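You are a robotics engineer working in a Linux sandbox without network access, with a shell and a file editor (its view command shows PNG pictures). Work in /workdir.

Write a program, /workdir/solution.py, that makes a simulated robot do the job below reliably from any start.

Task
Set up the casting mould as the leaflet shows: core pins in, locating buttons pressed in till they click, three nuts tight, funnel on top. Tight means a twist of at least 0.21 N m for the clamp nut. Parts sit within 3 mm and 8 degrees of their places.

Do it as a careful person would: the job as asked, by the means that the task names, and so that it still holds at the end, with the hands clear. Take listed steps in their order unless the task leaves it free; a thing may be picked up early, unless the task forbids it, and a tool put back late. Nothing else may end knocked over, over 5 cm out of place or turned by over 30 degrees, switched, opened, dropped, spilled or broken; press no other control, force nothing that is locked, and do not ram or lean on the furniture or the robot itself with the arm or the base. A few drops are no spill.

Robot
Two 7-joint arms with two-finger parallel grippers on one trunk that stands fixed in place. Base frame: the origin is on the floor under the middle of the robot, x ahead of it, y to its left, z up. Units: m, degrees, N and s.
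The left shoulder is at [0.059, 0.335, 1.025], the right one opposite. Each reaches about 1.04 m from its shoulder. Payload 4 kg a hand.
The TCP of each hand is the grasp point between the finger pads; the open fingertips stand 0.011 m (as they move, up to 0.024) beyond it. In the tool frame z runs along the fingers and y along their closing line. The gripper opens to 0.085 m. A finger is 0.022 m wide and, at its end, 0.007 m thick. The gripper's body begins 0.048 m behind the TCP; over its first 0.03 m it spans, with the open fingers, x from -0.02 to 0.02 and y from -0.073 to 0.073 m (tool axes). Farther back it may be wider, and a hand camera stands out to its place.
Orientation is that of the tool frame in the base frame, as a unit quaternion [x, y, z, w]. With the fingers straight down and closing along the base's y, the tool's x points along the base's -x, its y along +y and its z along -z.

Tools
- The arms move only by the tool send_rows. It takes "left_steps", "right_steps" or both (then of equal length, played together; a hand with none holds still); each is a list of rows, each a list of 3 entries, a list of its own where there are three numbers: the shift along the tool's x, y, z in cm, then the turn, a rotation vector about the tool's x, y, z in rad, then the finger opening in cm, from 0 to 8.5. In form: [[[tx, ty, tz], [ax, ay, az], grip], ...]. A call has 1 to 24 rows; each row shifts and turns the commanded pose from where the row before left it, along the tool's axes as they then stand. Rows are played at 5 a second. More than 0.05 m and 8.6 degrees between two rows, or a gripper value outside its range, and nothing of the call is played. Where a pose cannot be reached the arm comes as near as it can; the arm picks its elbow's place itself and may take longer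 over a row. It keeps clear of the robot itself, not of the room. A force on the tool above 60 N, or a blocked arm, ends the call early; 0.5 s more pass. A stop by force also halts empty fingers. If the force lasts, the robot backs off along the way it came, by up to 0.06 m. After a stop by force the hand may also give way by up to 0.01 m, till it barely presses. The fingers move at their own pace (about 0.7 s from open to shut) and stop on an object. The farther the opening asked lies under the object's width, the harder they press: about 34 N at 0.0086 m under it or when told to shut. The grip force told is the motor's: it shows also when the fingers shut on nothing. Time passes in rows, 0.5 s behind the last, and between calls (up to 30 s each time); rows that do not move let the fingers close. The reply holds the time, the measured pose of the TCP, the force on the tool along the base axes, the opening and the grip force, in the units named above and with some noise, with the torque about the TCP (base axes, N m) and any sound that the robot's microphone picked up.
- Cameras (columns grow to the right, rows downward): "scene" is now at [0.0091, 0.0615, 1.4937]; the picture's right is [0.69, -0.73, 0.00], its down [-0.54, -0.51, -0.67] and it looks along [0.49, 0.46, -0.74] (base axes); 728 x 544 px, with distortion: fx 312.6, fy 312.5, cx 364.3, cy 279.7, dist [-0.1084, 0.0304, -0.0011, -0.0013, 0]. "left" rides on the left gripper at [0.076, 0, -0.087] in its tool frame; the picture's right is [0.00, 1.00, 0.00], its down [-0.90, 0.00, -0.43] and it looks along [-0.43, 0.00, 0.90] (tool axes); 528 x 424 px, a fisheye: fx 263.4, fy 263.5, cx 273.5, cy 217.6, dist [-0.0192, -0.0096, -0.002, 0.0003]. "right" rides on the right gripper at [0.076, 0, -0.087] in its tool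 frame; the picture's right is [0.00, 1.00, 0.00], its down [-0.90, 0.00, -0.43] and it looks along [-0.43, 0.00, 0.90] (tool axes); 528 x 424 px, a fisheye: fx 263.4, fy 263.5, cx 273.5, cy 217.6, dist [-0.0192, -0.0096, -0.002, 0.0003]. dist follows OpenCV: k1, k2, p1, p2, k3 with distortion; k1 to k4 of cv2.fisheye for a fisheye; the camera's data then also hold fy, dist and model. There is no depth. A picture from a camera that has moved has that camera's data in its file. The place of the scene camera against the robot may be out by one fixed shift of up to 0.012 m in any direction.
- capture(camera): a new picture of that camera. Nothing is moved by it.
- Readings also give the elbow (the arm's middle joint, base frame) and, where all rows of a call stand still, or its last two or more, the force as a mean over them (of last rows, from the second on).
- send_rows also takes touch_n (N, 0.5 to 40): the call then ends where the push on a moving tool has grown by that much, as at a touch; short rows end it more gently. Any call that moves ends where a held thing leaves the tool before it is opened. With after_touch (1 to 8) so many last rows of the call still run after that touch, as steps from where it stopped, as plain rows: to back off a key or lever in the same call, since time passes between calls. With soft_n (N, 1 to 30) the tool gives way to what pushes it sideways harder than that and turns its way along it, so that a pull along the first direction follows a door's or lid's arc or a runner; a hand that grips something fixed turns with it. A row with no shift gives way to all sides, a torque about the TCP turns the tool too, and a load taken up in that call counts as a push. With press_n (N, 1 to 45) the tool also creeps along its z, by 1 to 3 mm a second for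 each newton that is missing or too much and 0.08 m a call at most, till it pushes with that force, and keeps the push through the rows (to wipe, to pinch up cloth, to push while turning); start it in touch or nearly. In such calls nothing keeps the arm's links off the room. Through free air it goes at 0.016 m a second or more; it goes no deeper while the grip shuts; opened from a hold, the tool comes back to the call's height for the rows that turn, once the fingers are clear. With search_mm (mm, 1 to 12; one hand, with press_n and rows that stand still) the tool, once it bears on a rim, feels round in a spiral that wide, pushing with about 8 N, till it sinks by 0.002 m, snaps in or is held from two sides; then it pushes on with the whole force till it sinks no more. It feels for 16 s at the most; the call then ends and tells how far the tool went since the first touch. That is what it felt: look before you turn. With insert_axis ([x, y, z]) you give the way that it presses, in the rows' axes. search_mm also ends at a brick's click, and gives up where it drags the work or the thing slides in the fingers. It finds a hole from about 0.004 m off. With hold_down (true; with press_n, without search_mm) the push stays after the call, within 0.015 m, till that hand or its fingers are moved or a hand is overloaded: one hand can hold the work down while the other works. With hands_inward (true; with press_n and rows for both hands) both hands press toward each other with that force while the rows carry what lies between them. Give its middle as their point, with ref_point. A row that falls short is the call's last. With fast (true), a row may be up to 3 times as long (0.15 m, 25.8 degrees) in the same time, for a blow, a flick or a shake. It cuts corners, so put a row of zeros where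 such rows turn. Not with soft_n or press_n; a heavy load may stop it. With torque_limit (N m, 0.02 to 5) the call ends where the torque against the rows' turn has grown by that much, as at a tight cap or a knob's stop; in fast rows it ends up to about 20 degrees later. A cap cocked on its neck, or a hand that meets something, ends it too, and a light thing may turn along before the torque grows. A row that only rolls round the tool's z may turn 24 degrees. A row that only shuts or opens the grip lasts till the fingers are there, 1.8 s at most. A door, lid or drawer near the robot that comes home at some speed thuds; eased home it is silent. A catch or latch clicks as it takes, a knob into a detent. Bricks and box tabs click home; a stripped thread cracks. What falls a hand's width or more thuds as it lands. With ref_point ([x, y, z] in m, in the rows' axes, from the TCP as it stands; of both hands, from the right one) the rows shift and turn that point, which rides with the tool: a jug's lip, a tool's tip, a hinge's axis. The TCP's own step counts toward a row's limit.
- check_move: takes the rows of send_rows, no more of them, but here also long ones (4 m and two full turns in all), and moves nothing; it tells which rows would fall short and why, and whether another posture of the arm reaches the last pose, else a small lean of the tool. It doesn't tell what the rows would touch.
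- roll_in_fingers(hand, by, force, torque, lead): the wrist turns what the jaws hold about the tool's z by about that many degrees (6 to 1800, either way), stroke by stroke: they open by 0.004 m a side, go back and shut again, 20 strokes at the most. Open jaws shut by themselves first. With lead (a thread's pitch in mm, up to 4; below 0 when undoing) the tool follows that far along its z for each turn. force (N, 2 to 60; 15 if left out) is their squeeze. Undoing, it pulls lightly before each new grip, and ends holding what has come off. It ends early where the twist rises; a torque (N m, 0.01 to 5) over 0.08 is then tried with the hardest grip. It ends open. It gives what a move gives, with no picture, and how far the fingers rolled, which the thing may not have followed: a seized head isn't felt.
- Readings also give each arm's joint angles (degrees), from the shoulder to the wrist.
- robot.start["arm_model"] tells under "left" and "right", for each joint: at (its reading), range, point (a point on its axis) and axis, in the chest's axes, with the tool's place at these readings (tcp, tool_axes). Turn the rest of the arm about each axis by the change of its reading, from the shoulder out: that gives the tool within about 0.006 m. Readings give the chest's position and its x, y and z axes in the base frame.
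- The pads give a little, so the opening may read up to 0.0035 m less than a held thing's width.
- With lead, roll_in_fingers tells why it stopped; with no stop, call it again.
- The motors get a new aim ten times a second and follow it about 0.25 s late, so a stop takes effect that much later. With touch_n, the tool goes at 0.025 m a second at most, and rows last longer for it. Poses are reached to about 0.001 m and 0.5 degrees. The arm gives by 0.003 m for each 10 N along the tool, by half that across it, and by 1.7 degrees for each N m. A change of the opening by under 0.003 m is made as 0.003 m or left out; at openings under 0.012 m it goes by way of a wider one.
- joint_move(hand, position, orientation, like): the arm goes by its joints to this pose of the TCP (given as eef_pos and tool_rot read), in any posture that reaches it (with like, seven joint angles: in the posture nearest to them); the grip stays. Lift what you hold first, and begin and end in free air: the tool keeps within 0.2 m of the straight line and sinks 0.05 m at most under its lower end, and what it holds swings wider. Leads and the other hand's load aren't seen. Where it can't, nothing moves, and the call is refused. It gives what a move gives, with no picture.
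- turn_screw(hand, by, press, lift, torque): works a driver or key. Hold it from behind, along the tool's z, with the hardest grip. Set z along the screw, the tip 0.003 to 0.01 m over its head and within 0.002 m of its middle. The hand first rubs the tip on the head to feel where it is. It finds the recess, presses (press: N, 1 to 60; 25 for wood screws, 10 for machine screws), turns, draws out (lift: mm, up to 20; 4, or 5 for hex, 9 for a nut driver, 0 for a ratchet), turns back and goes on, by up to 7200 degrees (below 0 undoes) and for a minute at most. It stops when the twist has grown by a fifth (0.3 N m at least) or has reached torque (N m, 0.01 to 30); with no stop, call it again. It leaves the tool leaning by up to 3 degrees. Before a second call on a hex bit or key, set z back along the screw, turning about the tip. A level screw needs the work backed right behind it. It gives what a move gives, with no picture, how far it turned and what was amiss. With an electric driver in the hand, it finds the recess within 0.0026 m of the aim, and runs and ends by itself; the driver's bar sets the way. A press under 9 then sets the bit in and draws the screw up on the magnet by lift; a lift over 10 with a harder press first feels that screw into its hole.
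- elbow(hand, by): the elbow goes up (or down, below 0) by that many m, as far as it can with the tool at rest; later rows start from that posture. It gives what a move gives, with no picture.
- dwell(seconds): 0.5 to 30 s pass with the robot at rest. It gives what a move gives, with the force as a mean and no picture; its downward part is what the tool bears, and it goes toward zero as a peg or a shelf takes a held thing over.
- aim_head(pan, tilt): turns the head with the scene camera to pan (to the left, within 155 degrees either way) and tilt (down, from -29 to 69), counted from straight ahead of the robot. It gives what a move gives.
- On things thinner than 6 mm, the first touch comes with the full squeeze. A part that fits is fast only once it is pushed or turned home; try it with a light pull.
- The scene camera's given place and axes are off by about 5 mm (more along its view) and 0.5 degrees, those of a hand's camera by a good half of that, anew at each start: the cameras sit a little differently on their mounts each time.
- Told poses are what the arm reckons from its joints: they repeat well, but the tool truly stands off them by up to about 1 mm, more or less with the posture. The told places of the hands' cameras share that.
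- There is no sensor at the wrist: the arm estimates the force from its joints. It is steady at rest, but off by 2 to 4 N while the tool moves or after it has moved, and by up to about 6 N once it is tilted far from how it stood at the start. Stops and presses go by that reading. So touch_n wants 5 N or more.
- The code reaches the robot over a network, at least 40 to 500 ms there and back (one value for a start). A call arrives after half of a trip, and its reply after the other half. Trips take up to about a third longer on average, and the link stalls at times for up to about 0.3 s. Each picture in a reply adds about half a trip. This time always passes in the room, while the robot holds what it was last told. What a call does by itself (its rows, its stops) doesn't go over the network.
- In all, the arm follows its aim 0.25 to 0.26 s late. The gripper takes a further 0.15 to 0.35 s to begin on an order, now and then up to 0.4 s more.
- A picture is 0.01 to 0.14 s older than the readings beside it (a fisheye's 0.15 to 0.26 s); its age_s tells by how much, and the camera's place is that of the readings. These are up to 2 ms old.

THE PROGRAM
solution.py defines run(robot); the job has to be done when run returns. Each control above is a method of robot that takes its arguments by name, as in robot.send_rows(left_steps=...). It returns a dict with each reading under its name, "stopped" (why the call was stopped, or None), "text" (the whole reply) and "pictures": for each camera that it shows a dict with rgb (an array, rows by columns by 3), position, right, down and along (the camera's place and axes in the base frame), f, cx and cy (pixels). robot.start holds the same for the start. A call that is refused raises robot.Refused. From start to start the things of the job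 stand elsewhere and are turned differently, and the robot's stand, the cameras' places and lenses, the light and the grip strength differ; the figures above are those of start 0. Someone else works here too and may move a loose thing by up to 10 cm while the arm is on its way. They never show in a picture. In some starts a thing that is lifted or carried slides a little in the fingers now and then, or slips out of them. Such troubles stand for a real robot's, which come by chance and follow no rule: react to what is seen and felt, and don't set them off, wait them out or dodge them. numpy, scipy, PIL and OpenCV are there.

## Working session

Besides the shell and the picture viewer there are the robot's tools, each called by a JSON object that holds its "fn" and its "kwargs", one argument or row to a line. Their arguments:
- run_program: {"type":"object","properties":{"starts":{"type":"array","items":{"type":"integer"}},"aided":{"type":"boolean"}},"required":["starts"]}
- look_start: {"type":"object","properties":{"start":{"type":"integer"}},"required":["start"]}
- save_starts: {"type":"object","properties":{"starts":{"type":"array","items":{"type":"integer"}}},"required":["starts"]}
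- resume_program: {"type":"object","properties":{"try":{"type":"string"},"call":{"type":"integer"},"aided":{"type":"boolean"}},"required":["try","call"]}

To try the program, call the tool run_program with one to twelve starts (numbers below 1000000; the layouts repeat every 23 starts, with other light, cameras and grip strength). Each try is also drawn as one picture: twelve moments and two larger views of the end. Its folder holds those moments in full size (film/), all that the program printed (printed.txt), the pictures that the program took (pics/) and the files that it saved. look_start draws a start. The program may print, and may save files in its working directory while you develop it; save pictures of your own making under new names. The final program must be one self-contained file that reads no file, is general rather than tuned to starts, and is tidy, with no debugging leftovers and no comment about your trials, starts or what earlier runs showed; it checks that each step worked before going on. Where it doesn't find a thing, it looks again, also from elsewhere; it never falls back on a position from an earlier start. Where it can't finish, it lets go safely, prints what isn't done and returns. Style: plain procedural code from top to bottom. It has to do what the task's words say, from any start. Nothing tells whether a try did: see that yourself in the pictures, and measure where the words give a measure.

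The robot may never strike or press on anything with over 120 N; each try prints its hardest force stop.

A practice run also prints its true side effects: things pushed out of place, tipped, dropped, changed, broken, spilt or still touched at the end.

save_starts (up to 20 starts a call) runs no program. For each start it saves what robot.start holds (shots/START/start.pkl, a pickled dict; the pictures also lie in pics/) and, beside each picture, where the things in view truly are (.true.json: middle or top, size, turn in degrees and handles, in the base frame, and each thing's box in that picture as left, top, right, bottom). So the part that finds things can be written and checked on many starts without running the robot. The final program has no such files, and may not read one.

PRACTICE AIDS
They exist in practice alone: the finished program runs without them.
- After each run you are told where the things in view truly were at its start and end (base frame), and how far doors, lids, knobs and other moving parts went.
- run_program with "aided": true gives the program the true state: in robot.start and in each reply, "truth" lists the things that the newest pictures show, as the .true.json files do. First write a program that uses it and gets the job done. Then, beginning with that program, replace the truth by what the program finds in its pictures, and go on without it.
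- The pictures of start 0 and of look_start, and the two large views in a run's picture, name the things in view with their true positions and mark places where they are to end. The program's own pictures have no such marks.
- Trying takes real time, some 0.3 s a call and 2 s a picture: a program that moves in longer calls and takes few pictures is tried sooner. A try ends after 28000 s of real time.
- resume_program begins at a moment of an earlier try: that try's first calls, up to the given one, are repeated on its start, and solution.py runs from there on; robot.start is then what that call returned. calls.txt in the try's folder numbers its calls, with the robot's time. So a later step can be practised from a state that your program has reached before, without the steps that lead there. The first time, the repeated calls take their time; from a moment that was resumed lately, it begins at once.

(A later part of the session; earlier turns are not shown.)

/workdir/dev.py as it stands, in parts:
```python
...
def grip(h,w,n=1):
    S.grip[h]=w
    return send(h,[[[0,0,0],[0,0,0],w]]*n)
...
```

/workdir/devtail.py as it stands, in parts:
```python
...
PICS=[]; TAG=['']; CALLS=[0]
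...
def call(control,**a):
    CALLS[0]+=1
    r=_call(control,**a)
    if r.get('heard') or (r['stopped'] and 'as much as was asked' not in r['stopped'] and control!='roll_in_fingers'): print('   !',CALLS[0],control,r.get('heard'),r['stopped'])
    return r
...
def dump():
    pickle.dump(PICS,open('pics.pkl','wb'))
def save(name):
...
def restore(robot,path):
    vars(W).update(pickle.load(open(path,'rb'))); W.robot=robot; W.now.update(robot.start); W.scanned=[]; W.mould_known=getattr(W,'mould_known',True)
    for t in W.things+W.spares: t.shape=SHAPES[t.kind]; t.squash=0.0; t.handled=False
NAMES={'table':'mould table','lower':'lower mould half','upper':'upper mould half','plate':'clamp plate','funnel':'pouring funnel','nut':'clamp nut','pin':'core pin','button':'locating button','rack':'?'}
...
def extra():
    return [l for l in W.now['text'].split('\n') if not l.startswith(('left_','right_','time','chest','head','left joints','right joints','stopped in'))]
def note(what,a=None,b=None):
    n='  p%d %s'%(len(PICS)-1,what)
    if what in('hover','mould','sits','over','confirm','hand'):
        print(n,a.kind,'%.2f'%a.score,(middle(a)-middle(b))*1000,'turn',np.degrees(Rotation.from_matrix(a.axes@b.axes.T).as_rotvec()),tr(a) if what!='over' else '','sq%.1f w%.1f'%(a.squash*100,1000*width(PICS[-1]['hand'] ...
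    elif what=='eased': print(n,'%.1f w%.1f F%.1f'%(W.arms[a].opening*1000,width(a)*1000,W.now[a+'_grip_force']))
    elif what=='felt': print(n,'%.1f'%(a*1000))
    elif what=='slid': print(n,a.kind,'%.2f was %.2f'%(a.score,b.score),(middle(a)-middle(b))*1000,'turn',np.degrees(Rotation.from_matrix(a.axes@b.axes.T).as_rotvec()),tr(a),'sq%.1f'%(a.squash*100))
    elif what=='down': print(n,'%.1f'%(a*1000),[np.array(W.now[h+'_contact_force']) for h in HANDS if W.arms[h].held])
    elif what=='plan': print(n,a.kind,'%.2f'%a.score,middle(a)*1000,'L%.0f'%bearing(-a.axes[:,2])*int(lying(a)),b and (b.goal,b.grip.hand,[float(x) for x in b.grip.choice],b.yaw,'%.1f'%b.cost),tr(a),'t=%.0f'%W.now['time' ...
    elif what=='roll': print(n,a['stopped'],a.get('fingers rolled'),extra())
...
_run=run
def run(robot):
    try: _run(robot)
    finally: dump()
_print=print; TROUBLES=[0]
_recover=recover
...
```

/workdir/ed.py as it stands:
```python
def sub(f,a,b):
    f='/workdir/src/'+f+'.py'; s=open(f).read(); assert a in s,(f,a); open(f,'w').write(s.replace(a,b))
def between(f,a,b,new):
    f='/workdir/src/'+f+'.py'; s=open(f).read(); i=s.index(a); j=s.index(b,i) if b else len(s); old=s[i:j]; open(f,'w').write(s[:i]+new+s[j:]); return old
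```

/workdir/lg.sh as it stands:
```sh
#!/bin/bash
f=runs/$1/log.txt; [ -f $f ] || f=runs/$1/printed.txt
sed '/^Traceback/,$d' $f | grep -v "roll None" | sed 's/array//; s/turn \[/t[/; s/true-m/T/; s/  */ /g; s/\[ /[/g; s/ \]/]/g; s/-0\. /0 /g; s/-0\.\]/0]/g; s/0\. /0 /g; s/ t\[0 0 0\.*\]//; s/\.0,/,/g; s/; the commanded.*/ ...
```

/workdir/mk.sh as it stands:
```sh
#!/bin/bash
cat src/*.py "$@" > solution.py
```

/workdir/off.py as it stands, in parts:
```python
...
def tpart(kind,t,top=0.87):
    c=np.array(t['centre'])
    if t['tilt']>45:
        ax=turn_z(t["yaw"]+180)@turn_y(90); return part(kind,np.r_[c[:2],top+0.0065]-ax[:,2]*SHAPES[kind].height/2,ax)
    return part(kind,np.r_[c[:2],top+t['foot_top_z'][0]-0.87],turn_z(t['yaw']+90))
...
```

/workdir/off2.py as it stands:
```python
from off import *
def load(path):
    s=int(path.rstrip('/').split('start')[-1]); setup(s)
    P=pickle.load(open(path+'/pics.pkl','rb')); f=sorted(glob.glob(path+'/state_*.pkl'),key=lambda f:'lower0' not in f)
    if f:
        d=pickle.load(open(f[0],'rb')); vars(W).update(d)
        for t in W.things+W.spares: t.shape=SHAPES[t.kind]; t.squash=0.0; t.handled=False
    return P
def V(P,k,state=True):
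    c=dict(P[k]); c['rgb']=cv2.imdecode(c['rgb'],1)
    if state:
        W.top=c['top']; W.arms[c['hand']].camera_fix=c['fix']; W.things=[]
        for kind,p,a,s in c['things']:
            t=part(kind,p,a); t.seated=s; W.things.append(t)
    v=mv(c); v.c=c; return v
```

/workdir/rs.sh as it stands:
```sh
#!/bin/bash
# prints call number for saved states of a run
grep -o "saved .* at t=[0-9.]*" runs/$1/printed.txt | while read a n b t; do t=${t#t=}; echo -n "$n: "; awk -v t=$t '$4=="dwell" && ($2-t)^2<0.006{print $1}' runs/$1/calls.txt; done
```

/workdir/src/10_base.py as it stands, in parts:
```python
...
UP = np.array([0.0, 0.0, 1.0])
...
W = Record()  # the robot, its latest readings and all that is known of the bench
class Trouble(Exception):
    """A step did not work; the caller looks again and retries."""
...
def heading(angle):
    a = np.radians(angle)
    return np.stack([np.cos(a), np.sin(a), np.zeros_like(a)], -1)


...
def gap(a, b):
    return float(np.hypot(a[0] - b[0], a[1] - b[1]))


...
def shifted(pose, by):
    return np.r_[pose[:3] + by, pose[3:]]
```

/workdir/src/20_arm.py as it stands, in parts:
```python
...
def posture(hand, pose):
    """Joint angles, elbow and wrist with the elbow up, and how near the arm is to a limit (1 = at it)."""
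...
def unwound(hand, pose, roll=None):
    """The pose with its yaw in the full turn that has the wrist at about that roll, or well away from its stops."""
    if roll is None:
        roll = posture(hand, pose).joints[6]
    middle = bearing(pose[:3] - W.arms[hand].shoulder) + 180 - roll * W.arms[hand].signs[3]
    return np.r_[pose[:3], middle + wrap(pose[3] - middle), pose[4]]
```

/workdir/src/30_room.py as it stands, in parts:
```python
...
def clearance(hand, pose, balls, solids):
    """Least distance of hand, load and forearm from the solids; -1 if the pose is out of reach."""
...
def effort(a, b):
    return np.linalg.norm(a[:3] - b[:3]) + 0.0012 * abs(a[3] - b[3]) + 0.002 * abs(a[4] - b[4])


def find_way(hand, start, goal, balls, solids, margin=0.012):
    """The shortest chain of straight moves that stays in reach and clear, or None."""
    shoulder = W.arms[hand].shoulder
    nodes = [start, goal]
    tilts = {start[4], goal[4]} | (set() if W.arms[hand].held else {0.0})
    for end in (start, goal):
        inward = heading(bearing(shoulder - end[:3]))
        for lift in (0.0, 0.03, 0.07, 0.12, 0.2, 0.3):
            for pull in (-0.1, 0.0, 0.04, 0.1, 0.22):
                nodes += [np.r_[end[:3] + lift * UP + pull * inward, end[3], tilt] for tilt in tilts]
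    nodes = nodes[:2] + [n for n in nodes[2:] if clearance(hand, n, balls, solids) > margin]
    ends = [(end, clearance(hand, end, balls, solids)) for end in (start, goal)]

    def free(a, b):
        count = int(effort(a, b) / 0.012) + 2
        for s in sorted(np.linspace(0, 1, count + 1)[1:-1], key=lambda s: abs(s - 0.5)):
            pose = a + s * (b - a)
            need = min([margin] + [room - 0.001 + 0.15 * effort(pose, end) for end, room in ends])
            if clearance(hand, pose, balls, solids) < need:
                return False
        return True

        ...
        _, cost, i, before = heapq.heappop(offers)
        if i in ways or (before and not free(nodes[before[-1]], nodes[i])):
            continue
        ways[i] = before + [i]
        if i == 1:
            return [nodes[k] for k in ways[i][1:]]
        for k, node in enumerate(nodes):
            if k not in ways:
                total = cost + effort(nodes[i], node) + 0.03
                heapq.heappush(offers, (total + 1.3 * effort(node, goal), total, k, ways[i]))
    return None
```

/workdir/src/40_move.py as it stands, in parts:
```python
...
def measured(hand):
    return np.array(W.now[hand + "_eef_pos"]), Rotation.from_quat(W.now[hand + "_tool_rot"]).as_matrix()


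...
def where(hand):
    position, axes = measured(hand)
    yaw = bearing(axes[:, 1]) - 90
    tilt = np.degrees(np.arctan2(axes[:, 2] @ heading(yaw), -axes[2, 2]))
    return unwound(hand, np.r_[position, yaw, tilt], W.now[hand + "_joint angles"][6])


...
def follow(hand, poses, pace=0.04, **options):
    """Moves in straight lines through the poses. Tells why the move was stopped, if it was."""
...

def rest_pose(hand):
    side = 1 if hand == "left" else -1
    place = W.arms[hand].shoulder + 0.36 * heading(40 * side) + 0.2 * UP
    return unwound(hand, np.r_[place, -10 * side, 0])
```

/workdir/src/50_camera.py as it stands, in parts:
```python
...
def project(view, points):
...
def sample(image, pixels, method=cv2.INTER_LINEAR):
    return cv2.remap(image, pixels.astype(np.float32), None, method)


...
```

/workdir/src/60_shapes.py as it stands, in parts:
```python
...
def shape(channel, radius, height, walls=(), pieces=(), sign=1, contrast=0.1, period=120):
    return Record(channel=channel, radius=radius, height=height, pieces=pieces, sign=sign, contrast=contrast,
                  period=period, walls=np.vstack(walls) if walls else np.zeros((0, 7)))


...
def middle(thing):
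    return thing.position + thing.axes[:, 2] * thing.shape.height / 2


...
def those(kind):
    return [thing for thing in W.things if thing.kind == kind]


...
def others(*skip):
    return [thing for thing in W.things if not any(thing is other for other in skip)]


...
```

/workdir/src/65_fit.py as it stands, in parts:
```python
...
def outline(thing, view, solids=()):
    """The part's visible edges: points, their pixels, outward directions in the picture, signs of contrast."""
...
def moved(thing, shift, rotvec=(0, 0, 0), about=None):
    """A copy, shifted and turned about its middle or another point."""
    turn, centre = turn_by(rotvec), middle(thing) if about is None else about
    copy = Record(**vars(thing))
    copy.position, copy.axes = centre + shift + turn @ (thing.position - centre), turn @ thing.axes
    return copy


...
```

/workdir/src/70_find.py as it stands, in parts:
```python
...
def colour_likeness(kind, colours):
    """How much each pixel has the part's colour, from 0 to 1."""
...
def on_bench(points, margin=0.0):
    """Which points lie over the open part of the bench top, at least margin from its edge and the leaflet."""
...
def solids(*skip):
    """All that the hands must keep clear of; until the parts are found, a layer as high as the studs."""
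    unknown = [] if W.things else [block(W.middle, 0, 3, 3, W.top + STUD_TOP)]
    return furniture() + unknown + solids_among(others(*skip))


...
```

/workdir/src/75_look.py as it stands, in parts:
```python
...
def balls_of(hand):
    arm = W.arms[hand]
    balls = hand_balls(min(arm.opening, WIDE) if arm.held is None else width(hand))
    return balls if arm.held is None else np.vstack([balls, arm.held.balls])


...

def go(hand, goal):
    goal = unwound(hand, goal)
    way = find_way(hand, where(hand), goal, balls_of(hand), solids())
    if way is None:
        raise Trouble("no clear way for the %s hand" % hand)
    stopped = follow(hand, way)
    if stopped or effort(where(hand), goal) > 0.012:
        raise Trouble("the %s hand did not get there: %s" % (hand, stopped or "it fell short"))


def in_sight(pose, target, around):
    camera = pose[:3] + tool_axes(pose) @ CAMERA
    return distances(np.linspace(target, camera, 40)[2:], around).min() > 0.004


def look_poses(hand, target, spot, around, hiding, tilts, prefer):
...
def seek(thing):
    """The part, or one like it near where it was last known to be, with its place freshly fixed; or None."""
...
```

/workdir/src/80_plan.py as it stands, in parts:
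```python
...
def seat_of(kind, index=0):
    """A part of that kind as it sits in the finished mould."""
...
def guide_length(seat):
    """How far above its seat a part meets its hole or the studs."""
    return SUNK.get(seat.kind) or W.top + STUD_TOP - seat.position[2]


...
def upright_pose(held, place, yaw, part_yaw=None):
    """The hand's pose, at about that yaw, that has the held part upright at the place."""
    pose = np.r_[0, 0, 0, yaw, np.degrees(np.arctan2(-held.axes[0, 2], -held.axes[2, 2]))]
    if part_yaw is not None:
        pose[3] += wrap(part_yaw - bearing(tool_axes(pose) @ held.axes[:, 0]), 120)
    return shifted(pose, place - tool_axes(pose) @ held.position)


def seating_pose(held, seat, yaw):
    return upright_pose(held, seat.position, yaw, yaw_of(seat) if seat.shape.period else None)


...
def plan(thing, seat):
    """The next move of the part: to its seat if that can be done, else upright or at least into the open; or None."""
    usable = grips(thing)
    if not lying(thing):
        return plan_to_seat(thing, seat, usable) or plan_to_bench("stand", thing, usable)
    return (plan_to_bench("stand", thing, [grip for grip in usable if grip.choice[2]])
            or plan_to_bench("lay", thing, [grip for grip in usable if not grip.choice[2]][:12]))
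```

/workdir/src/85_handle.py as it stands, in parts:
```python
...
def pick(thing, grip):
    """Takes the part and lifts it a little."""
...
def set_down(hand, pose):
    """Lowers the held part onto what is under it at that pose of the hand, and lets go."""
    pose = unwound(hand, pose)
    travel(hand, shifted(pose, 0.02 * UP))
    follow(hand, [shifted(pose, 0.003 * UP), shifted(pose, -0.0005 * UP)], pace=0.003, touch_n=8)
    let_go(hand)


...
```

View /workdir/runs/035_start26/film.png

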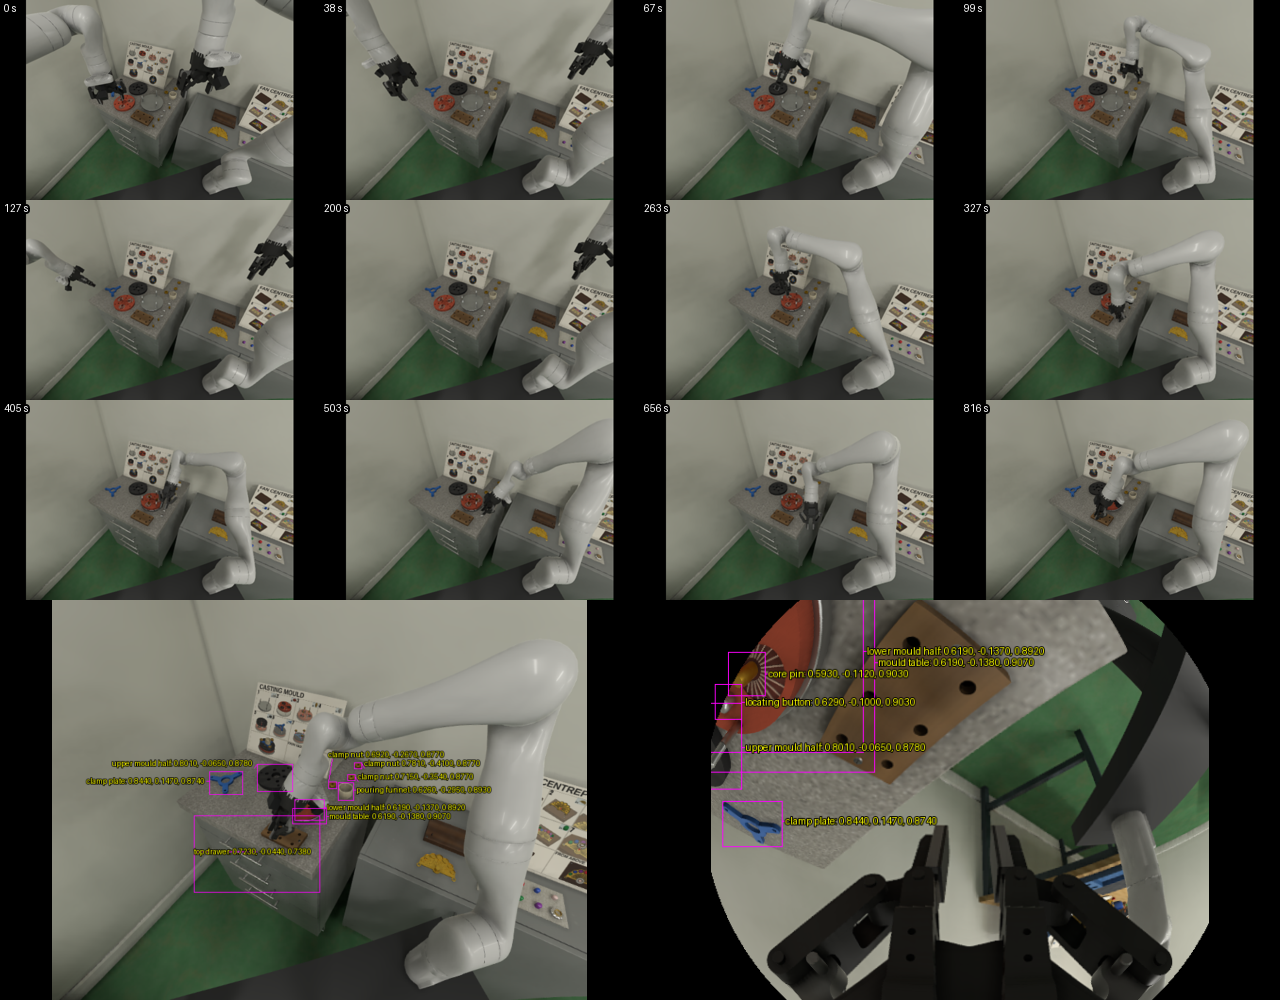

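```bash
cd /workdir; cat off.py; cat > t_x.py <<'EOF'
from off2 import *
import sys
def crop(v,p,half=45,s=3):
    c=project(v,p); M=np.array([[s,0,half*s-s*c[0]],[0,s,half*s-s*c[1]]],float)
    return cv2.warpAffine(v.c['rgb'],M,(2*half*s,2*half*s),flags=cv2.INTER_CUBIC)
ims=[]
for run,ks,p in (('035_start41',(66,),(503,-201,876)),('035_start41',(67,68,69),(643,-286,880)),('035_start41',(72,),(583,-150,903)),('035_start23',(48,),(574,390,903)),('035_start23',(58,),(516,424,903)),('035_start26',(84,),(458,-65,886)),('035_start37',(43,44),(749,175,879)),('035_start37',(59,60,61),(494,-179,880)),('035_start26',(58,59,60),(463,-166,880))):
    P=load('runs/'+run)
    for k in ks:
        v=V(P,k); im=crop(v,np.array(p)/1000); cv2.putText(im,'%s p%d'%(run[-2:],k),(3,15),0,0.5,(0,255,0),1); ims.append(im)
rows=[np.hstack(ims[i:i+4]) for i in range(0,16,4)]
cv2.imwrite('v/a.png',np.vstack(rows)[...,::-1])
EOF
python3 t_x.py
```

```text
import pickle,glob,time,sys
exec(''.join(open(f).read() for f in sorted(glob.glob('/workdir/src/*.py'))))
def setup(start):
    d=pickle.load(open(f'/workdir/shots/{start%23}/start.pkl','rb'))
    W.__dict__.clear(); W.robot=Record(start=d); W.now=dict(d); W.arms={h:read_arm(h) for h in HANDS}
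def true(P,name):
    out={}
    for c in P:
        for t in c.get('truth') or []:
            if t['name']==name: out[tuple(t['centre'])]=t
    return list(out.values())
def mv(c): return balance(make_view(c,c['hand'],c['tool'],c['width']))
def grid(ims,cols):
    ims=list(ims)
    while len(ims)%cols: ims.append(ims[0]*0)
    return np.vstack([np.hstack(ims[i:i+cols]) for i in range(0,len(ims),cols)])
def show(im): return np.clip(im[...,::-1]*110,0,255).astype(np.uint8).copy()
np.set_printoptions(suppress=True,linewidth=200,precision=2)
NAMES={'table':'mould table','lower':'lower mould half','upper':'upper mould half','plate':'clamp plate','funnel':'pouring funnel','nut':'clamp nut','pin':'core pin','button':'locating button'}
def tpart(kind,t,top=0.87):
    c=np.array(t['centre'])
    if t['tilt']>45:
        ax=turn_z(t["yaw"]+180)@turn_y(90); return part(kind,np.r_[c[:2],top+0.0065]-ax[:,2]*SHAPES[kind].height/2,ax)
    return part(kind,np.r_[c[:2],top+t['foot_top_z'][0]-0.87],turn_z(t['yaw']+90))
def draw(thing,view,size=300,solids=(),half=None):
    e=outline(thing,view,solids); c=project(view,middle(thing)); 
    if not len(e.pixels): return np.zeros((size,size,3),np.uint8)
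    half=half or np.abs(e.pixels-c).max()*1.15+5; k=size/2/half
    M=np.array([[k,0,size/2-k*c[0]],[0,k,size/2-k*c[1]]])
    im=cv2.warpAffine(show(view.rgb),M,(size,size),flags=cv2.INTER_CUBIC)
    for p in e.pixels@M[:,:2].T+M[:,2]:
        if 0<=p[0]<size-1 and 0<=p[1]<size-1: im[int(round(p[1])),int(round(p[0]))]=(0,255,0)
    cv2.putText(im,'%.2f'%thing.score,(3,14),0,0.5,(0,255,255))
    return im
def loadrun(path,last=True):
    s=int(path.rstrip('/').split('start')[-1]); setup(s)
    P=pickle.load(open(path+'/pics.pkl','rb')); W.top=P[-1]['top']; W.bench=None; W.things=[]
    W.middle=np.array(true(P,'lower mould half')[0]['centre'])
    f=glob.glob(path+'/state_a.pkl')
    if f:
        d=pickle.load(open(f[0],'rb')); W.bench=d['bench']; W.things=d['things']; W.hands=d['hands']
        for t in W.things: t.shape=SHAPES[t.kind]; t.squash=0.0; t.handled=False
    for c in P:
        if c['fix'] is not None: W.arms[c['hand']].camera_fix=c['fix']
    if glob.glob(path+'/cal.pkl'):
        W.top,f=pickle.load(open(path+'/cal.pkl','rb'))
        for h in f: W.arms[h].camera_fix=f[h]
    V=[mv(c) for c in P]
    for v,c in zip(V,P): v.tag=c['tag']; v.c=c
    return P,V
```

View /workdir/v/a.png

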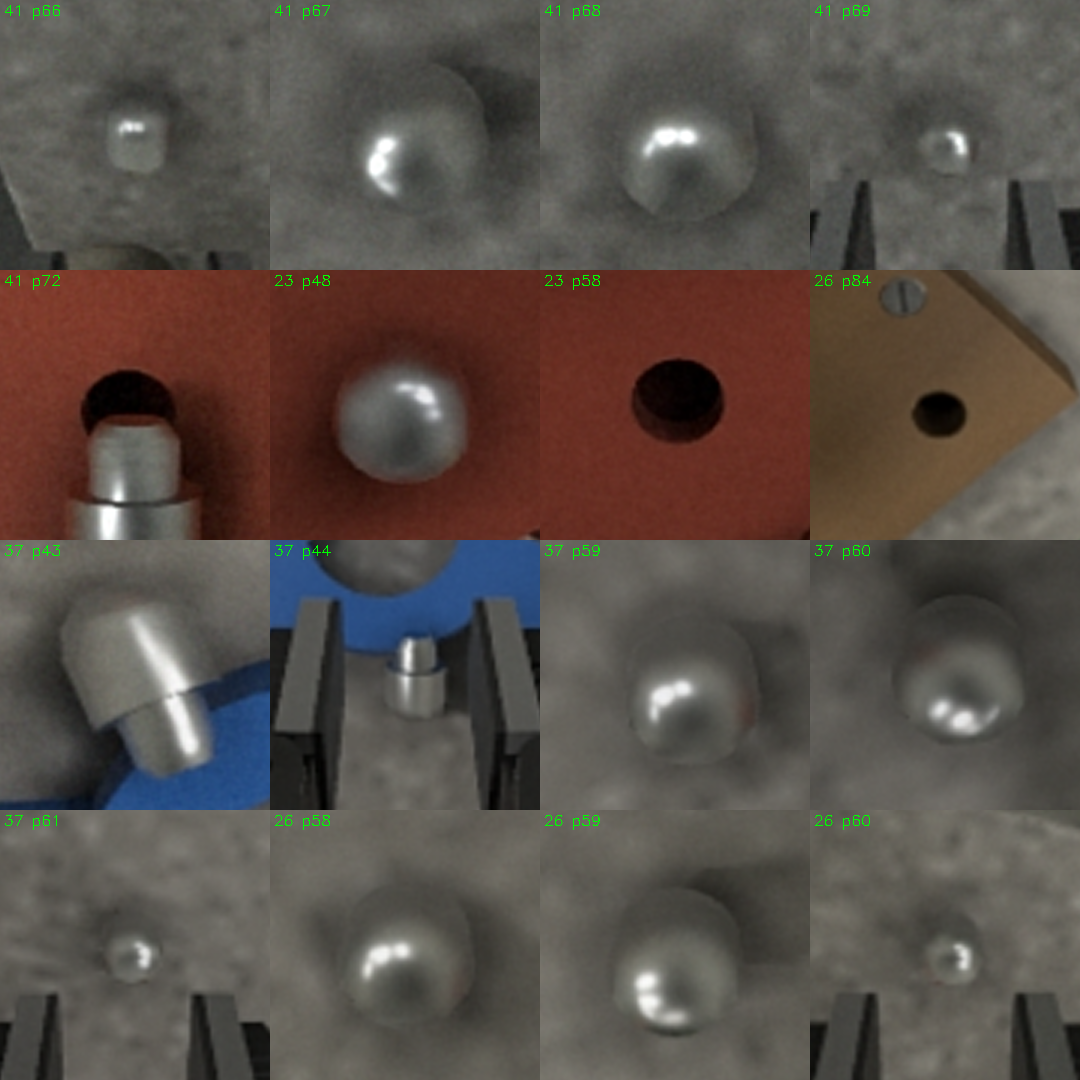

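```bash
cd /workdir; sed -n '272,278p' runs/035_start26/calls.txt | cut -c1-260; ls runs/035_start26; ./lg.sh 035_start34 "saved button2" "saved upper0"; ./lg.sh 035_start28 "saved button2" "saved upper0"
```

```text
272 509.1 s send_rows
273 510.3 s send_rows
274 511.7 s send_rows
275 513.1 s send_rows
276 518.7 s send_rows
277 520.7 s send_rows
278 521.9 s send_rows
calls.txt
film
film.png
pics
pics.pkl
printed.txt
solution.py
state_button0.pkl
state_button1.pkl
state_button2.pkl
state_lower0.pkl
state_pin0.pkl
state_pin1.pkl
state_pin2.pkl
[saved button2 at t=600.00]
 p59 plan button 0.41 [517. 24.3 876.4] L-133 ('lay', 'right', [60, 0, 0, 0.0], 140, '1.9') T [1. 0.7 0.6] yaw 141.0 tilt 90 t=616
 p60 hover button 0.49 [1.7 -0.3 0] T [-0.7 1. 0.6] yaw 141.0 tilt 90 
 p60 hand button 0.49 [5.2 1.6 0.1] T [-4.9 -0.8 0.5] yaw 141.0 tilt 90 w20.0
button 3: the right hand did not get there: it fell short
 p63 plan button 0.41 [516.5 25.6 876.4] L-109 ('lay', 'right', [225, 0, 0, 0.0], 320, '1.6') T [0.5 0.4 0.6] yaw 158.0 tilt 90 t=696
 p64 hover button 0.34 [0.5 -0.8 0] T [0 1.2 0.6] yaw 158.0 tilt 90 
 p64 hand button 0.34 [4.9 2.3 0.1] T [-4.6 -1.6 0.5] yaw 158.0 tilt 90 w14.4
 p66 plan button 0.43 [627.4 -256.8 876.4] L138 ('stand', 'right', [0, 25, 1, 0.0], 260, '0.8') T [0.6 -0.2 -0.4] yaw 49.0 tilt 90 t=746
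 p67 hover button 0.59 [-0.8 -0.3 0] T [1.5 0.1 -0.4] yaw 49.0 tilt 90 
 p67 hand button 0.59 [0.1 0.2 0] T [0.8 -0.2 -0.4] yaw 49.0 tilt 90 w12.8
 p69 plan button 0.36 [596.9 -239.7 879.7] ('seat', 'right', [270, 0, 0, 0.0], 195, '0.3') T [0.1 1.7 0.3] yaw -115.0 t=784
 p70 hover button 0.36 [1.7 0.9 0] T [-1.6 0.8 0.3] yaw -115.0 
 p70 hand button 0.36 [0.1 0 0.] T [-0.7 1.3 0.3] yaw -115.0 w13.2
 p71 mould lower 0.67 [-0.5 -0.4 0.] t[0 0 0.4] T [0.1 1.6 0.1] yaw 100.0 
 p71 over button 0.36 [0.4 0 12.9] t[-0.1 -0.1 -25.] 
 p71 down 1.0 [([-2.3, -0.6, 0.6])]
 ! 422 snap stopped in row 5 (right hand): touch
 p72 sits button 0.47 [0 0 -1.] T [0.5 1.5 1.3] yaw 171.0 
[saved upper0 at t=819.70]
[saved button2 at t=698.70]
 p62 plan button 0.53 [492.5 -164. 876.5] L11 ('stand', 'left', [0, 30, 1, 0.0], 60, '0.5') T [0.5 1. 0.5] yaw 11.0 tilt 90 t=708
 p63 hover button 0.59 [1.2 1.4 0.] T [-0.6 -0.4 0.5] yaw 11.0 tilt 90 
 p63 hand button 0.59 [0 0.1 0] T [0.1 0.3 0.5] yaw 11.0 tilt 90 w13.3
 p65 plan button 0.48 [585. 30.4 879.8] ('seat', 'right', [75, 0, 0, 0.0], 195, '0.2') T [0 -0.4 0.2] yaw 59.0 t=761
 p66 hover button 0.25 [-1.3 0.5 0] T [1.4 -0.9 0.2] yaw 59.0 
button 3: the button is no longer where it was
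 p68 plan button 0.46 [585.7 30.2 879.8] ('seat', 'right', [270, 0, 0, 0.0], 195, '0.2') T [-0.7 -0.2 0.2] yaw 59.0 t=798
 p69 hover button 0.37 [1.2 0.3 0.] T [-1.8 -0.5 0.2] yaw 59.0 
 p69 hand button 0.37 [0.3 0 0.] T [-1.4 -0.3 0.2] yaw 59.0 w13.3
 p70 mould lower 0.66 [-0.1 -0.4 0] t[0 0 -0.1] T [-0.3 1.2 0.] yaw 105.0 
 p70 over button 0.37 [0.8 -0.5 13.7] t[0.2 0.1 -30.6] 
 p70 down 1.2 [([-0.8, 2.1, 0.8])]
 ! 403 snap stopped in row 7 (right hand): touch
 p71 sits button 0.46 [-0.5 0 -1.] T [0.9 0.5 1.2] yaw -16.0 
[saved upper0 at t=851.00]
```

```bash
cd /workdir; cat > t_x.py <<'EOF'
from off2 import *
for run,ks in (('035_start34',(60,61,64)),('035_start24',(92,98,100))):
    P=load('runs/'+run)
    for k in ks:
        c=P[k]; p=posture(c['hand'],c['pose']); print(run,k,c['pose']*[1e3,1e3,1e3,1,1],'q',np.array(c['q']),'mine',p.joints,'%.2f'%p.strain)
print(W.robot.start['arm_model']['right']['range'])
P=load('runs/035_start23'); v=V(P,57); hand='left'; W.chance=np.random.default_rng(0)
t=min(those('button'),key=lambda t:gap(t.position,[.501,.517])); seat=seat_of('button',1); m=plan(t,seat); print(m.grip.choice,m.yaw)
W.things=others(t); W.arms[hand].held=m.grip.held; W.now['left_gripper_width']=0.0129
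start=unwound(hand,shifted(m.grip.pose,0.02*UP)); goal=unwound(hand,shifted(seating_pose(m.grip.held,seat,m.yaw),(guide_length(seat)+0.014)*UP))
b=balls_of(hand)
print(start,goal,[clearance(hand,p,b,solids()) for p in(start,goal)],[posture(hand,p).joints for p in (start,goal)])
print(find_way(hand,start,goal,b,solids()))
for l in (0.01,0.02,0.03,0.05,0.07): print(l,[clearance(hand,shifted(p,l*UP),b,solids()) for p in(start,goal)])
EOF
python3 t_x.py
```

```text
035_start34 60 [516.9   24.3  930.5  286.67   0.34] q [ 11.   59.1 -71.1  65.1  54.6  88.1  36.5] mine [37.96 41.76  0.   66.52  0.34 71.84 68.61] 0.53
035_start34 61 [436.2   24.3  910.5  180.    20.04] q [ 14.6  47.9 -36.1  71.2  12.3  82.5 -47.4] mine [ 32.38  42.78   0.    72.11 -10.67  82.36 -29.35] 0.44
035_start34 64 [514.9   24.9  927.6  115.58  -0.32] q [  16.4   50.5  -49.2   65.8   36.8   78.8 -125.6] mine [  38.12   41.69    0.     67.23    0.33   71.15 -102.65] 0.63
035_start24 92 [ 338.1  -835.1   934.1    -0.83   10.57] q [-37.   46.2  57.5  77.3 -49.6  76.4 -83.6] mine [ -66.31   38.02    0.     74.05  -10.71   63.9  -110.14] 0.67
035_start24 98 [ 341.7 -837.8  939.6  -14.8   10.4] q [-34.2  46.   60.2  78.3 -50.   74.6 -97.7] mine [ -65.24   36.78    0.     75.27   -9.1    61.59 -125.67] 0.77
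035_start24 100 [ 338.8  -839.2   931.4   -30.18    9.78] q [ -33.8   47.2   61.3   78.6  -50.7   74.7 -112.6] mine [ -64.21   36.25    0.     77.76   -6.43   58.02 -142.95] 0.87
[[-175.0, 175.0], [-126.0, 126.0], [-175.0, 175.0], [2.0, 145.0], [-175.0, 175.0], [-117.0, 117.0], [-175.0, 175.0]]
(60, 0, 0, 0) 300
[ 0.5   0.52  0.92 60.    0.  ] [  0.52   0.42   0.95 300.     0.  ] [0.020000000019166134, 0.011867945065760416] [array([-22.95,  29.53,   0.  ,  90.71,   0.  ,  59.76, 142.95]), array([ -11.6 ,   26.33,    0.  ,   91.2 ,   -0.  ,   62.47, -108.4 ])]
None
0.01 [0.030000000019166143, 0.011867945065760981]
0.02 [0.04000000001916615, 0.012157895521190707]
0.03 [0.05000000001916616, 0.016628492558210823]
0.05 [0.052599460696195775, 0.02756342820417337]
0.07 [0.05900746910259161, 0.044541219597369036]
```

```bash
cd /workdir; cat > t_x.py <<'EOF'
import pickle,numpy as np
for s in (23,24,25,34,41):
    P=pickle.load(open('runs/035_start%d/pics.pkl'%s,'rb'))
    print(s,' '.join('%s%d'%(c['hand'][0] if s>24 and c['hand']=='left' else '',c['q'][2]) for c in P))
EOF
python3 t_x.py
```

```text
23 6 -2 -31 -36 -27 -33 -41 -38 -36 -35 -42 -39 -35 -44 -28 -22 -21 -28 -28 -29 -22 -15 -41 -34 -29 -22 -9 27 -47 -47 -47 -46 -22 -22 -7 -12 -38 -14 -10 10 2 11 0 11 28 15 54 10 -7 -3 8 8 13 23 39 6 18 -18 -5 12 10 17 5 24 12 28 -16 -3 -42 -32 -22 -8 -6 -21
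24 -6 -13 -48 -63 -50 -62 -84 -64 -52 -46 -46 -49 -47 -54 -11 -44 -43 -14 -13 -14 -23 -31 -10 -3 -14 -24 -38 -21 -38 -48 -56 -64 -61 -37 -33 -36 -61 -61 -59 -53 -67 -78 -86 -88 -48 -58 -28 -28 -33 -26 -47 -50 -62 -34 -39 -46 -54 -22 -15 7 -23 -20 -23 -37 -63 -20 -5 -27 -2 -14 20 17 0 -3 11 11 11 9 9 7 6 29 -19 -19 30 30 29 29 -28 15 14 28 57 52 48 60 57 48 60 52 61 42 44 36 61 27 55 39 36 20 25 14 38
25 l-25 l-32 l-66 l-77 -31 -38 -66 -76 -61 -73 -63 -56 -30 -44 l-24 l-22 l-36 l-28 -39 -63 l-44 -52 -76 -74 -51 -53 -60 l-19 l-19 l-19 l-47 l-52 l-59 -40 -41 -43 -55 -76 -72 -44 -57 -73 -82 -73 -47 -58 -66 -53 -22 -32 -46 -59 -39 l-41 l-37 l-45 -31 -34 -40 -57 -74 -68 -42 -36 -50 -52 -48 -46 -69 -52 -52 -67 -66 -57 l-9 l-16 l-16 l-46 -34 -48 -49 -33 -32 -35 -38 -27 -44 -45 8 25 20 12 17 6 -5 -5 3 8 14 7 5 15 11 14 19 17 18 20 23 0 5 -20 -3 -21 -18 -26 -9 -9 -18 -19 0 -9 -14 -20 -27
34 l-25 l-32 l-69 l-80 -30 -39 -69 -79 -64 -76 -70 -61 -53 -60 l-27 l-24 l-27 l-33 -31 -56 l-50 -48 -71 -72 -46 -46 -51 -66 -63 -60 -38 -41 -54 -56 -55 -70 -57 -61 -69 -44 -45 -56 -60 -73 -56 -54 -65 -23 -78 -68 -64 -50 l-59 l-58 l-66 -57 -68 -52 l-34 l-40 -71 l-36 l-32 l-35 -49 -69 -44 -40 -57 -40 -65 -51 -49 -46 -67 -52 -53 -67 -65 -59 l-29 l-18 l-16 l-63 -36 -54 -54 -34 -33 -34 -32 -39 -46 -47 -53 12 30 23 20 10 23 0 0 9 24 23 22 19 27 7 8 -6 32 -11 -8 -16 5 15 14 30 16 16 28
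41 l-24 l-34 l-67 l-77 -30 -37 -67 -77 -62 -74 -64 -60 -32 -40 l-25 l-23 l-36 l-29 -37 -61 l-45 -51 -75 -73 -51 -50 -57 -57 -64 -54 -53 -42 -43 -54 -78 -51 -43 -56 -53 -74 -45 -58 -65 -69 -81 -75 -63 -64 -29 -47 -58 -64 -50 -78 -56 -62 -25 -67 -52 -59 -65 -58 -73 -57 -56 -63 -75 -48 -60 -18 -52 -52 -50 -47 -25 -53 -51 -57 -46 -53 -63 -57 -56 -43 -41 -56 -54 -40 -38 -37 -37 -37 -37 -37 -37 -37 -37 -37 -36 -37 -36 -36
```

```bash
cd /workdir; cat > t_x.py <<'EOF'
from off2 import *
import collections
def inside(thing):
    return np.array([[*(0.6*np.interp(z,p.profile[1:-1,1],p.profile[1:-1,0])*heading(a))[:2],z] for p in thing.shape.pieces[-1:] for z in np.linspace(*p.profile[[1,-2],1],7)[1:] for a in range(0,360,30)])@thing.axes.T+thing.position
R=collections.defaultdict(list); rng=np.random.default_rng(0)
for s in (23,24,25,26,28,31,32,34,37,41):
    P=load('runs/035_start%d'%s)
    for k,c in enumerate(P):
        tag=c['tag'].split('/')
        kind='hover' if tag[-1]=='pick' else 'close' if 'look_at' in tag else None
        if not kind or not c['truth']: continue
        v=None
        for t in c['truth']:
            name={b:a for a,b in NAMES.items()}.get(t['name'])
            if name not in('button','pin','nut','funnel'): continue
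            cen=np.array(t['centre']); cam=np.array(c['position'])
            if gap(cen,c['tool'][0])>(0.02 if kind=='hover' else 0.03 if name in('nut','funnel') else 0.09): continue
            if kind=='close' and name in('button','pin') and np.linalg.norm(cam-cen)>0.11: continue
            v=v or V(P,k)
            th=tpart(name,t); th.position=th.position+cen-middle(th)
            for lab,x in (('true',th),('beside',moved(th,2.2*max(th.shape.radius,0.01)*heading(rng.uniform(0,360))))):
                px=project(v,inside(x)); ok=sample(v.usable,px[None],cv2.INTER_NEAREST)[0]>0
                if ok.mean()<0.8: continue
                col=sample(v.rgb,px[None])[0][ok]
                m=np.zeros(v.usable.shape,np.uint8); e=outline(x,v)
                if len(e.pixels)<10: continue
                cv2.fillConvexPoly(m,cv2.convexHull(e.pixels.round().astype(np.int32)),1)
                allc=v.rgb[(m>0)&(v.usable>0)]
                r,g,b=np.maximum(allc,0.02).T; light=allc.mean(1)
                neutral=(np.ptp(allc,axis=1)<0.3*allc.max(1))&(light>0.3)
                R[name,kind,lab,'seat' if cen[2]>0.9 else 'bench'].append((colour_likeness(name,allc).mean(),neutral.mean(),np.percentile(allc.min(1),99)/np.median(allc.min(1)),np.percentile(allc.min(1),99)))
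for key in sorted(R):
    a=np.array(R[key]); print(key,len(a),*[np.percentile(a[:,i],[0,5,50,95,100]) for i in ((1,2,3) if key[0]=='button' else (0,))])
EOF
python3 t_x.py
```

```text
('button', 'close', 'beside', 'bench') 152 [0.   0.35 1.   1.   1.  ] [1.08 1.1  1.18 2.21 4.16] [0.39 0.75 1.09 1.49 1.81]
('button', 'close', 'beside', 'seat') 20 [0.   0.   0.   0.29 0.45] [1.07 1.11 1.73 2.76 2.9 ] [0.26 0.29 0.61 1.42 1.45]
('button', 'close', 'true', 'bench') 172 [0.59 0.76 1.   1.   1.  ] [1.45 1.83 2.8  3.22 3.85] [0.92 1.39 2.26 3.   3.31]
('button', 'close', 'true', 'seat') 26 [0.58 0.59 0.67 0.7  0.72] [1.61 1.69 3.13 3.4  3.43] [1.   1.07 2.19 3.12 3.39]
('button', 'hover', 'beside', 'bench') 64 [0.24 0.89 1.   1.   1.  ] [1.05 1.09 1.17 1.63 2.3 ] [0.68 0.81 1.17 1.77 2.14]
('button', 'hover', 'true', 'bench') 75 [0.65 0.85 1.   1.   1.  ] [2.   2.24 2.47 2.82 3.17] [1.49 1.86 2.19 2.93 5.88]
('funnel', 'close', 'beside', 'bench') 1 [0. 0. 0. 0. 0.]
('funnel', 'close', 'true', 'bench') 1 [0.84 0.84 0.84 0.84 0.84]
('funnel', 'hover', 'beside', 'bench') 11 [0.   0.   0.02 0.2  0.22]
('funnel', 'hover', 'true', 'bench') 21 [0.2  0.5  0.82 0.96 0.98]
('nut', 'close', 'beside', 'bench') 5 [0.01 0.01 0.05 0.07 0.07]
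('nut', 'close', 'beside', 'seat') 25 [0.   0.   0.   0.03 0.04]
('nut', 'close', 'true', 'bench') 5 [0.75 0.78 0.87 0.89 0.9 ]
('nut', 'close', 'true', 'seat') 25 [0.71 0.71 0.74 0.75 0.88]
('nut', 'hover', 'beside', 'bench') 16 [0.   0.   0.   0.04 0.04]
('nut', 'hover', 'true', 'bench') 20 [0.79 0.86 0.9  0.92 0.92]
('pin', 'close', 'beside', 'bench') 59 [0.   0.   0.   0.03 0.08]
('pin', 'close', 'beside', 'seat') 46 [0.  0.  0.  0.  0.3]
('pin', 'close', 'true', 'bench') 69 [0.52 0.74 0.83 0.91 0.92]
('pin', 'close', 'true', 'seat') 47 [0.35 0.39 0.51 0.61 0.69]
('pin', 'hover', 'beside', 'bench') 25 [0. 0. 0. 0. 0.]
('pin', 'hover', 'true', 'bench') 32 [0.49 0.66 0.75 0.88 0.91]
('pin', 'hover', 'true', 'seat') 1 [0.47 0.47 0.47 0.47 0.47]
```

```bash
cd /workdir; cat > t_x.py <<'EOF'
from off2 import *
for run,k,xy in (('035_start26',52,(.4857,-.1722)),('035_start41',61,(.478,-.184)),('035_start24',51,(.692,-.435)),('035_start37',58,(.435,-.123))):
    P=load('runs/'+run); v=V(P,k); hand='right'; W.chance=np.random.default_rng(0)
    t=min(those('button'),key=lambda t:gap(t.position,xy)); seat=seat_of('button',1); m=plan(t,seat); print(m.grip.choice,m.yaw,np.array(m.place))
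    W.things=others(t); W.arms[hand].held=m.grip.held; W.now[hand+'_gripper_width']=0.0129
    start=unwound(hand,shifted(m.grip.pose,0.02*UP)); goal=unwound(hand,shifted(upright_pose(m.grip.held,m.place,m.yaw),0.02*UP))
    print(np.array([start]+find_way(hand,start,goal,balls_of(hand),solids()))*[1e3,1e3,1e3,1,1]); W.arms[hand].held=None
    print([t['centre'] for c in P[k+1:k+3] for t in c['truth'] if t['name']=='locating button'])
print(W.bench)
EOF
python3 t_x.py
```

```text
(0, 30, 1, 0) 300 [ 0.43 -0.14  0.87]
[[ 483.59 -185.68  918.24   80.97   30.  ]
 [ 441.8  -153.54  944.18  300.    -60.  ]
 [ 441.8  -153.54  914.18  300.    -60.  ]]
[[0.524, -0.199, 0.877], [0.647, -0.165, 0.903], [0.162, 0.008, 0.052], [0.524, -0.199, 0.877], [0.647, -0.165, 0.903], [0.162, 0.008, 0.052]]
(0, 25, 1, 0) 260 [ 0.64 -0.28  0.87]
[[ 489.91 -185.77  917.56  172.96   25.  ]
 [ 489.91 -185.77  947.56  172.96   25.  ]
 [ 599.76 -307.19  981.93  260.    -65.  ]
 [ 639.72 -305.49  911.93  260.    -65.  ]]
[[0.646, -0.166, 0.903], [0.503, -0.201, 0.877], [0.629, -0.101, 0.903], [0.646, -0.166, 0.903], [0.503, -0.201, 0.877], [0.629, -0.101, 0.903]]
(0, 30, 1, 0) 80 [ 0.63 -0.44  0.87]
[[ 688.88 -421.51  917.83  281.84   30.  ]
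 [ 637.34 -422.91  913.76   80.    -60.  ]]
[[0.703, -0.435, 0.877], [0.424, -0.516, 0.903], [0.281, -0.45, 0.877], [0.703, -0.435, 0.877], [0.424, -0.516, 0.903], [0.281, -0.45, 0.877]]
(0, 30, 1, 0) 280 [ 0.49 -0.18  0.87]
[[ 428.99 -135.06  917.51   62.16   30.  ]
 [ 498.   -200.24  943.45  280.     30.  ]
 [ 498.   -200.24  913.45  280.    -60.  ]]
[[0.775, 0.172, 0.879], [0.494, -0.179, 0.88], [0.646, -0.166, 0.903], [0.775, 0.172, 0.879], [0.494, -0.179, 0.88], [0.646, -0.166, 0.903]]
namespace(centre=array([ 0.76, -0.09,  0.87]), yaw=np.float64(-134.79055830044604), half=array([0.31, 0.3 ]), leaflet=(np.float64(-0.28554469873773775), np.float64(0.13445530126226224), np.float64(0.10471702287549534)))
```

```bash
cd /workdir; cat > p_.py <<'EOF'
from ed import *
# ways
sub('30_room','''            need = min([margin] + [room - 0.001 + 0.15 * effort(pose, end) for end, room in ends])''',
'''            need = min([margin] + [room - 0.001 + 0.15 * effort(np.r_[pose[:2], end[2], pose[3:]], end) for end, room in ends])''')
sub('30_room','''    """The shortest chain of straight moves that stays in reach and clear, or None."""''',
'''    """The shortest chain of straight moves that stays in reach and clear, or None. A load is kept low and over the bench."""''')
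sub('30_room','''    ends = [(end, clearance''','''    tolls = [0.03 + (2 * max(n[2] - start[2], 0) + 0.3 * ~on_bench(n[:3], 0.06) if W.arms[hand].held else 0) for n in nodes]
    ends = [(end, clearance''')
sub('30_room','total = cost + effort(nodes[i], node) + 0.03','total = cost + effort(nodes[i], node) + tolls[k]')
sub('40_move','''def rest_pose(hand):''','''def lift_elbow(hand):
    """Brings the elbow back up to where the plans assume it, if it has swung aside."""
    if np.linalg.norm(W.now[hand + "_elbow"] - posture(hand, where(hand)).elbow) > 0.06:
        with suppress(Trouble):
            call("elbow", hand=hand, by=0.3)
            note("elbow", hand)


def rest_pose(hand):''')
between('75_look','def go(hand, goal)','def in_sight','''def go(hand, goal):
    here = where(hand)
    way = find_way(hand, here, unwound(hand, goal), balls_of(hand), solids())
    note("way", hand, way)
    if way is None:
        raise Trouble("no clear way for the %s hand" % hand)
    for start, end in zip([here] + way, way):
        for pose in np.linspace(start, end, int(abs(end[3] - start[3]) / 100) + 2)[1:]:
            stopped = follow(hand, [pose])
            if stopped or effort(where(hand), pose) > 0.012:
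                raise Trouble("the %s hand did not get there: %s" % (hand, stopped or "it fell short"))
            lift_elbow(hand)


''')
EOF
python3 p_.py
python3 - <<'EOF'
s=open('/workdir/devtail.py').read()
s=s.replace("    elif what=='felt'","""    elif what=='elbow': print(n,'q3 %.0f'%W.now[a+'_joint angles'][2],(measured(a)[0]-W.arms[a].command[0])*1000,extra() if VERB[0] else '','t=%.1f'%W.now['time'])
    elif what=='way':
        if W.arms[a].held or VERB[0]: print(n,a[0],b and ' > '.join('%.0f %.0f %.0f y%.0f t%.0f'%tuple(p*[1e3,1e3,1e3,1,1]) for p in [where(a)]+b),'t=%.1f'%W.now['time'])
    elif what=='felt'""")
s=s.replace("""    try: _run(robot)
    finally: dump()""","""    try: _run(robot)
    except SystemError: pass
    finally: dump()""")
s=s.replace("_print=print; TROUBLES=[0]","""_print=print; TROUBLES=[0]; VERB=[0]; LOG=[]
def print(*a):
    t=' '.join(map(str,a)); LOG.append(t)
    if VERB[0] or t[0] not in ' [t': _print(t[:200 if VERB[0] else 70])""")
s=s.replace("    pickle.dump(PICS,open('pics.pkl','wb'))","    pickle.dump(PICS,open('pics.pkl','wb')); open('log.txt','w').write('\\n'.join(LOG)+'\\n')")
open('/workdir/devtail.py','w').write(s)
EOF
cat > e20.py <<'EOF'

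def run(robot):
    restore(robot,'/workdir/runs/035_start24/state_nut1.pkl'); VERB[0]=1; hand='right'
    try:
        print('q',W.now['right_joint angles'])
        for t in [t for t in those('nut') if not t.seated]:
            t=seek(t); m=plan(t,seat_of('nut',1)); pick(t,m.grip); print('q',W.now['right_joint angles']); set_down(hand,m.grip.pose)
    except Trouble as e: print(e)
    finally: dump()
EOF
./mk.sh devtail.py e20.py; ./rs.sh 035_start24
```

```text
lower0: 42
pin0: 84
pin1: 118
pin2: 150
button0: 180
button1: 253
button2: 324
upper0: 396
plate0: 436
nut0: 477
nut1: 527
nut2: 584
funnel0: 638
```

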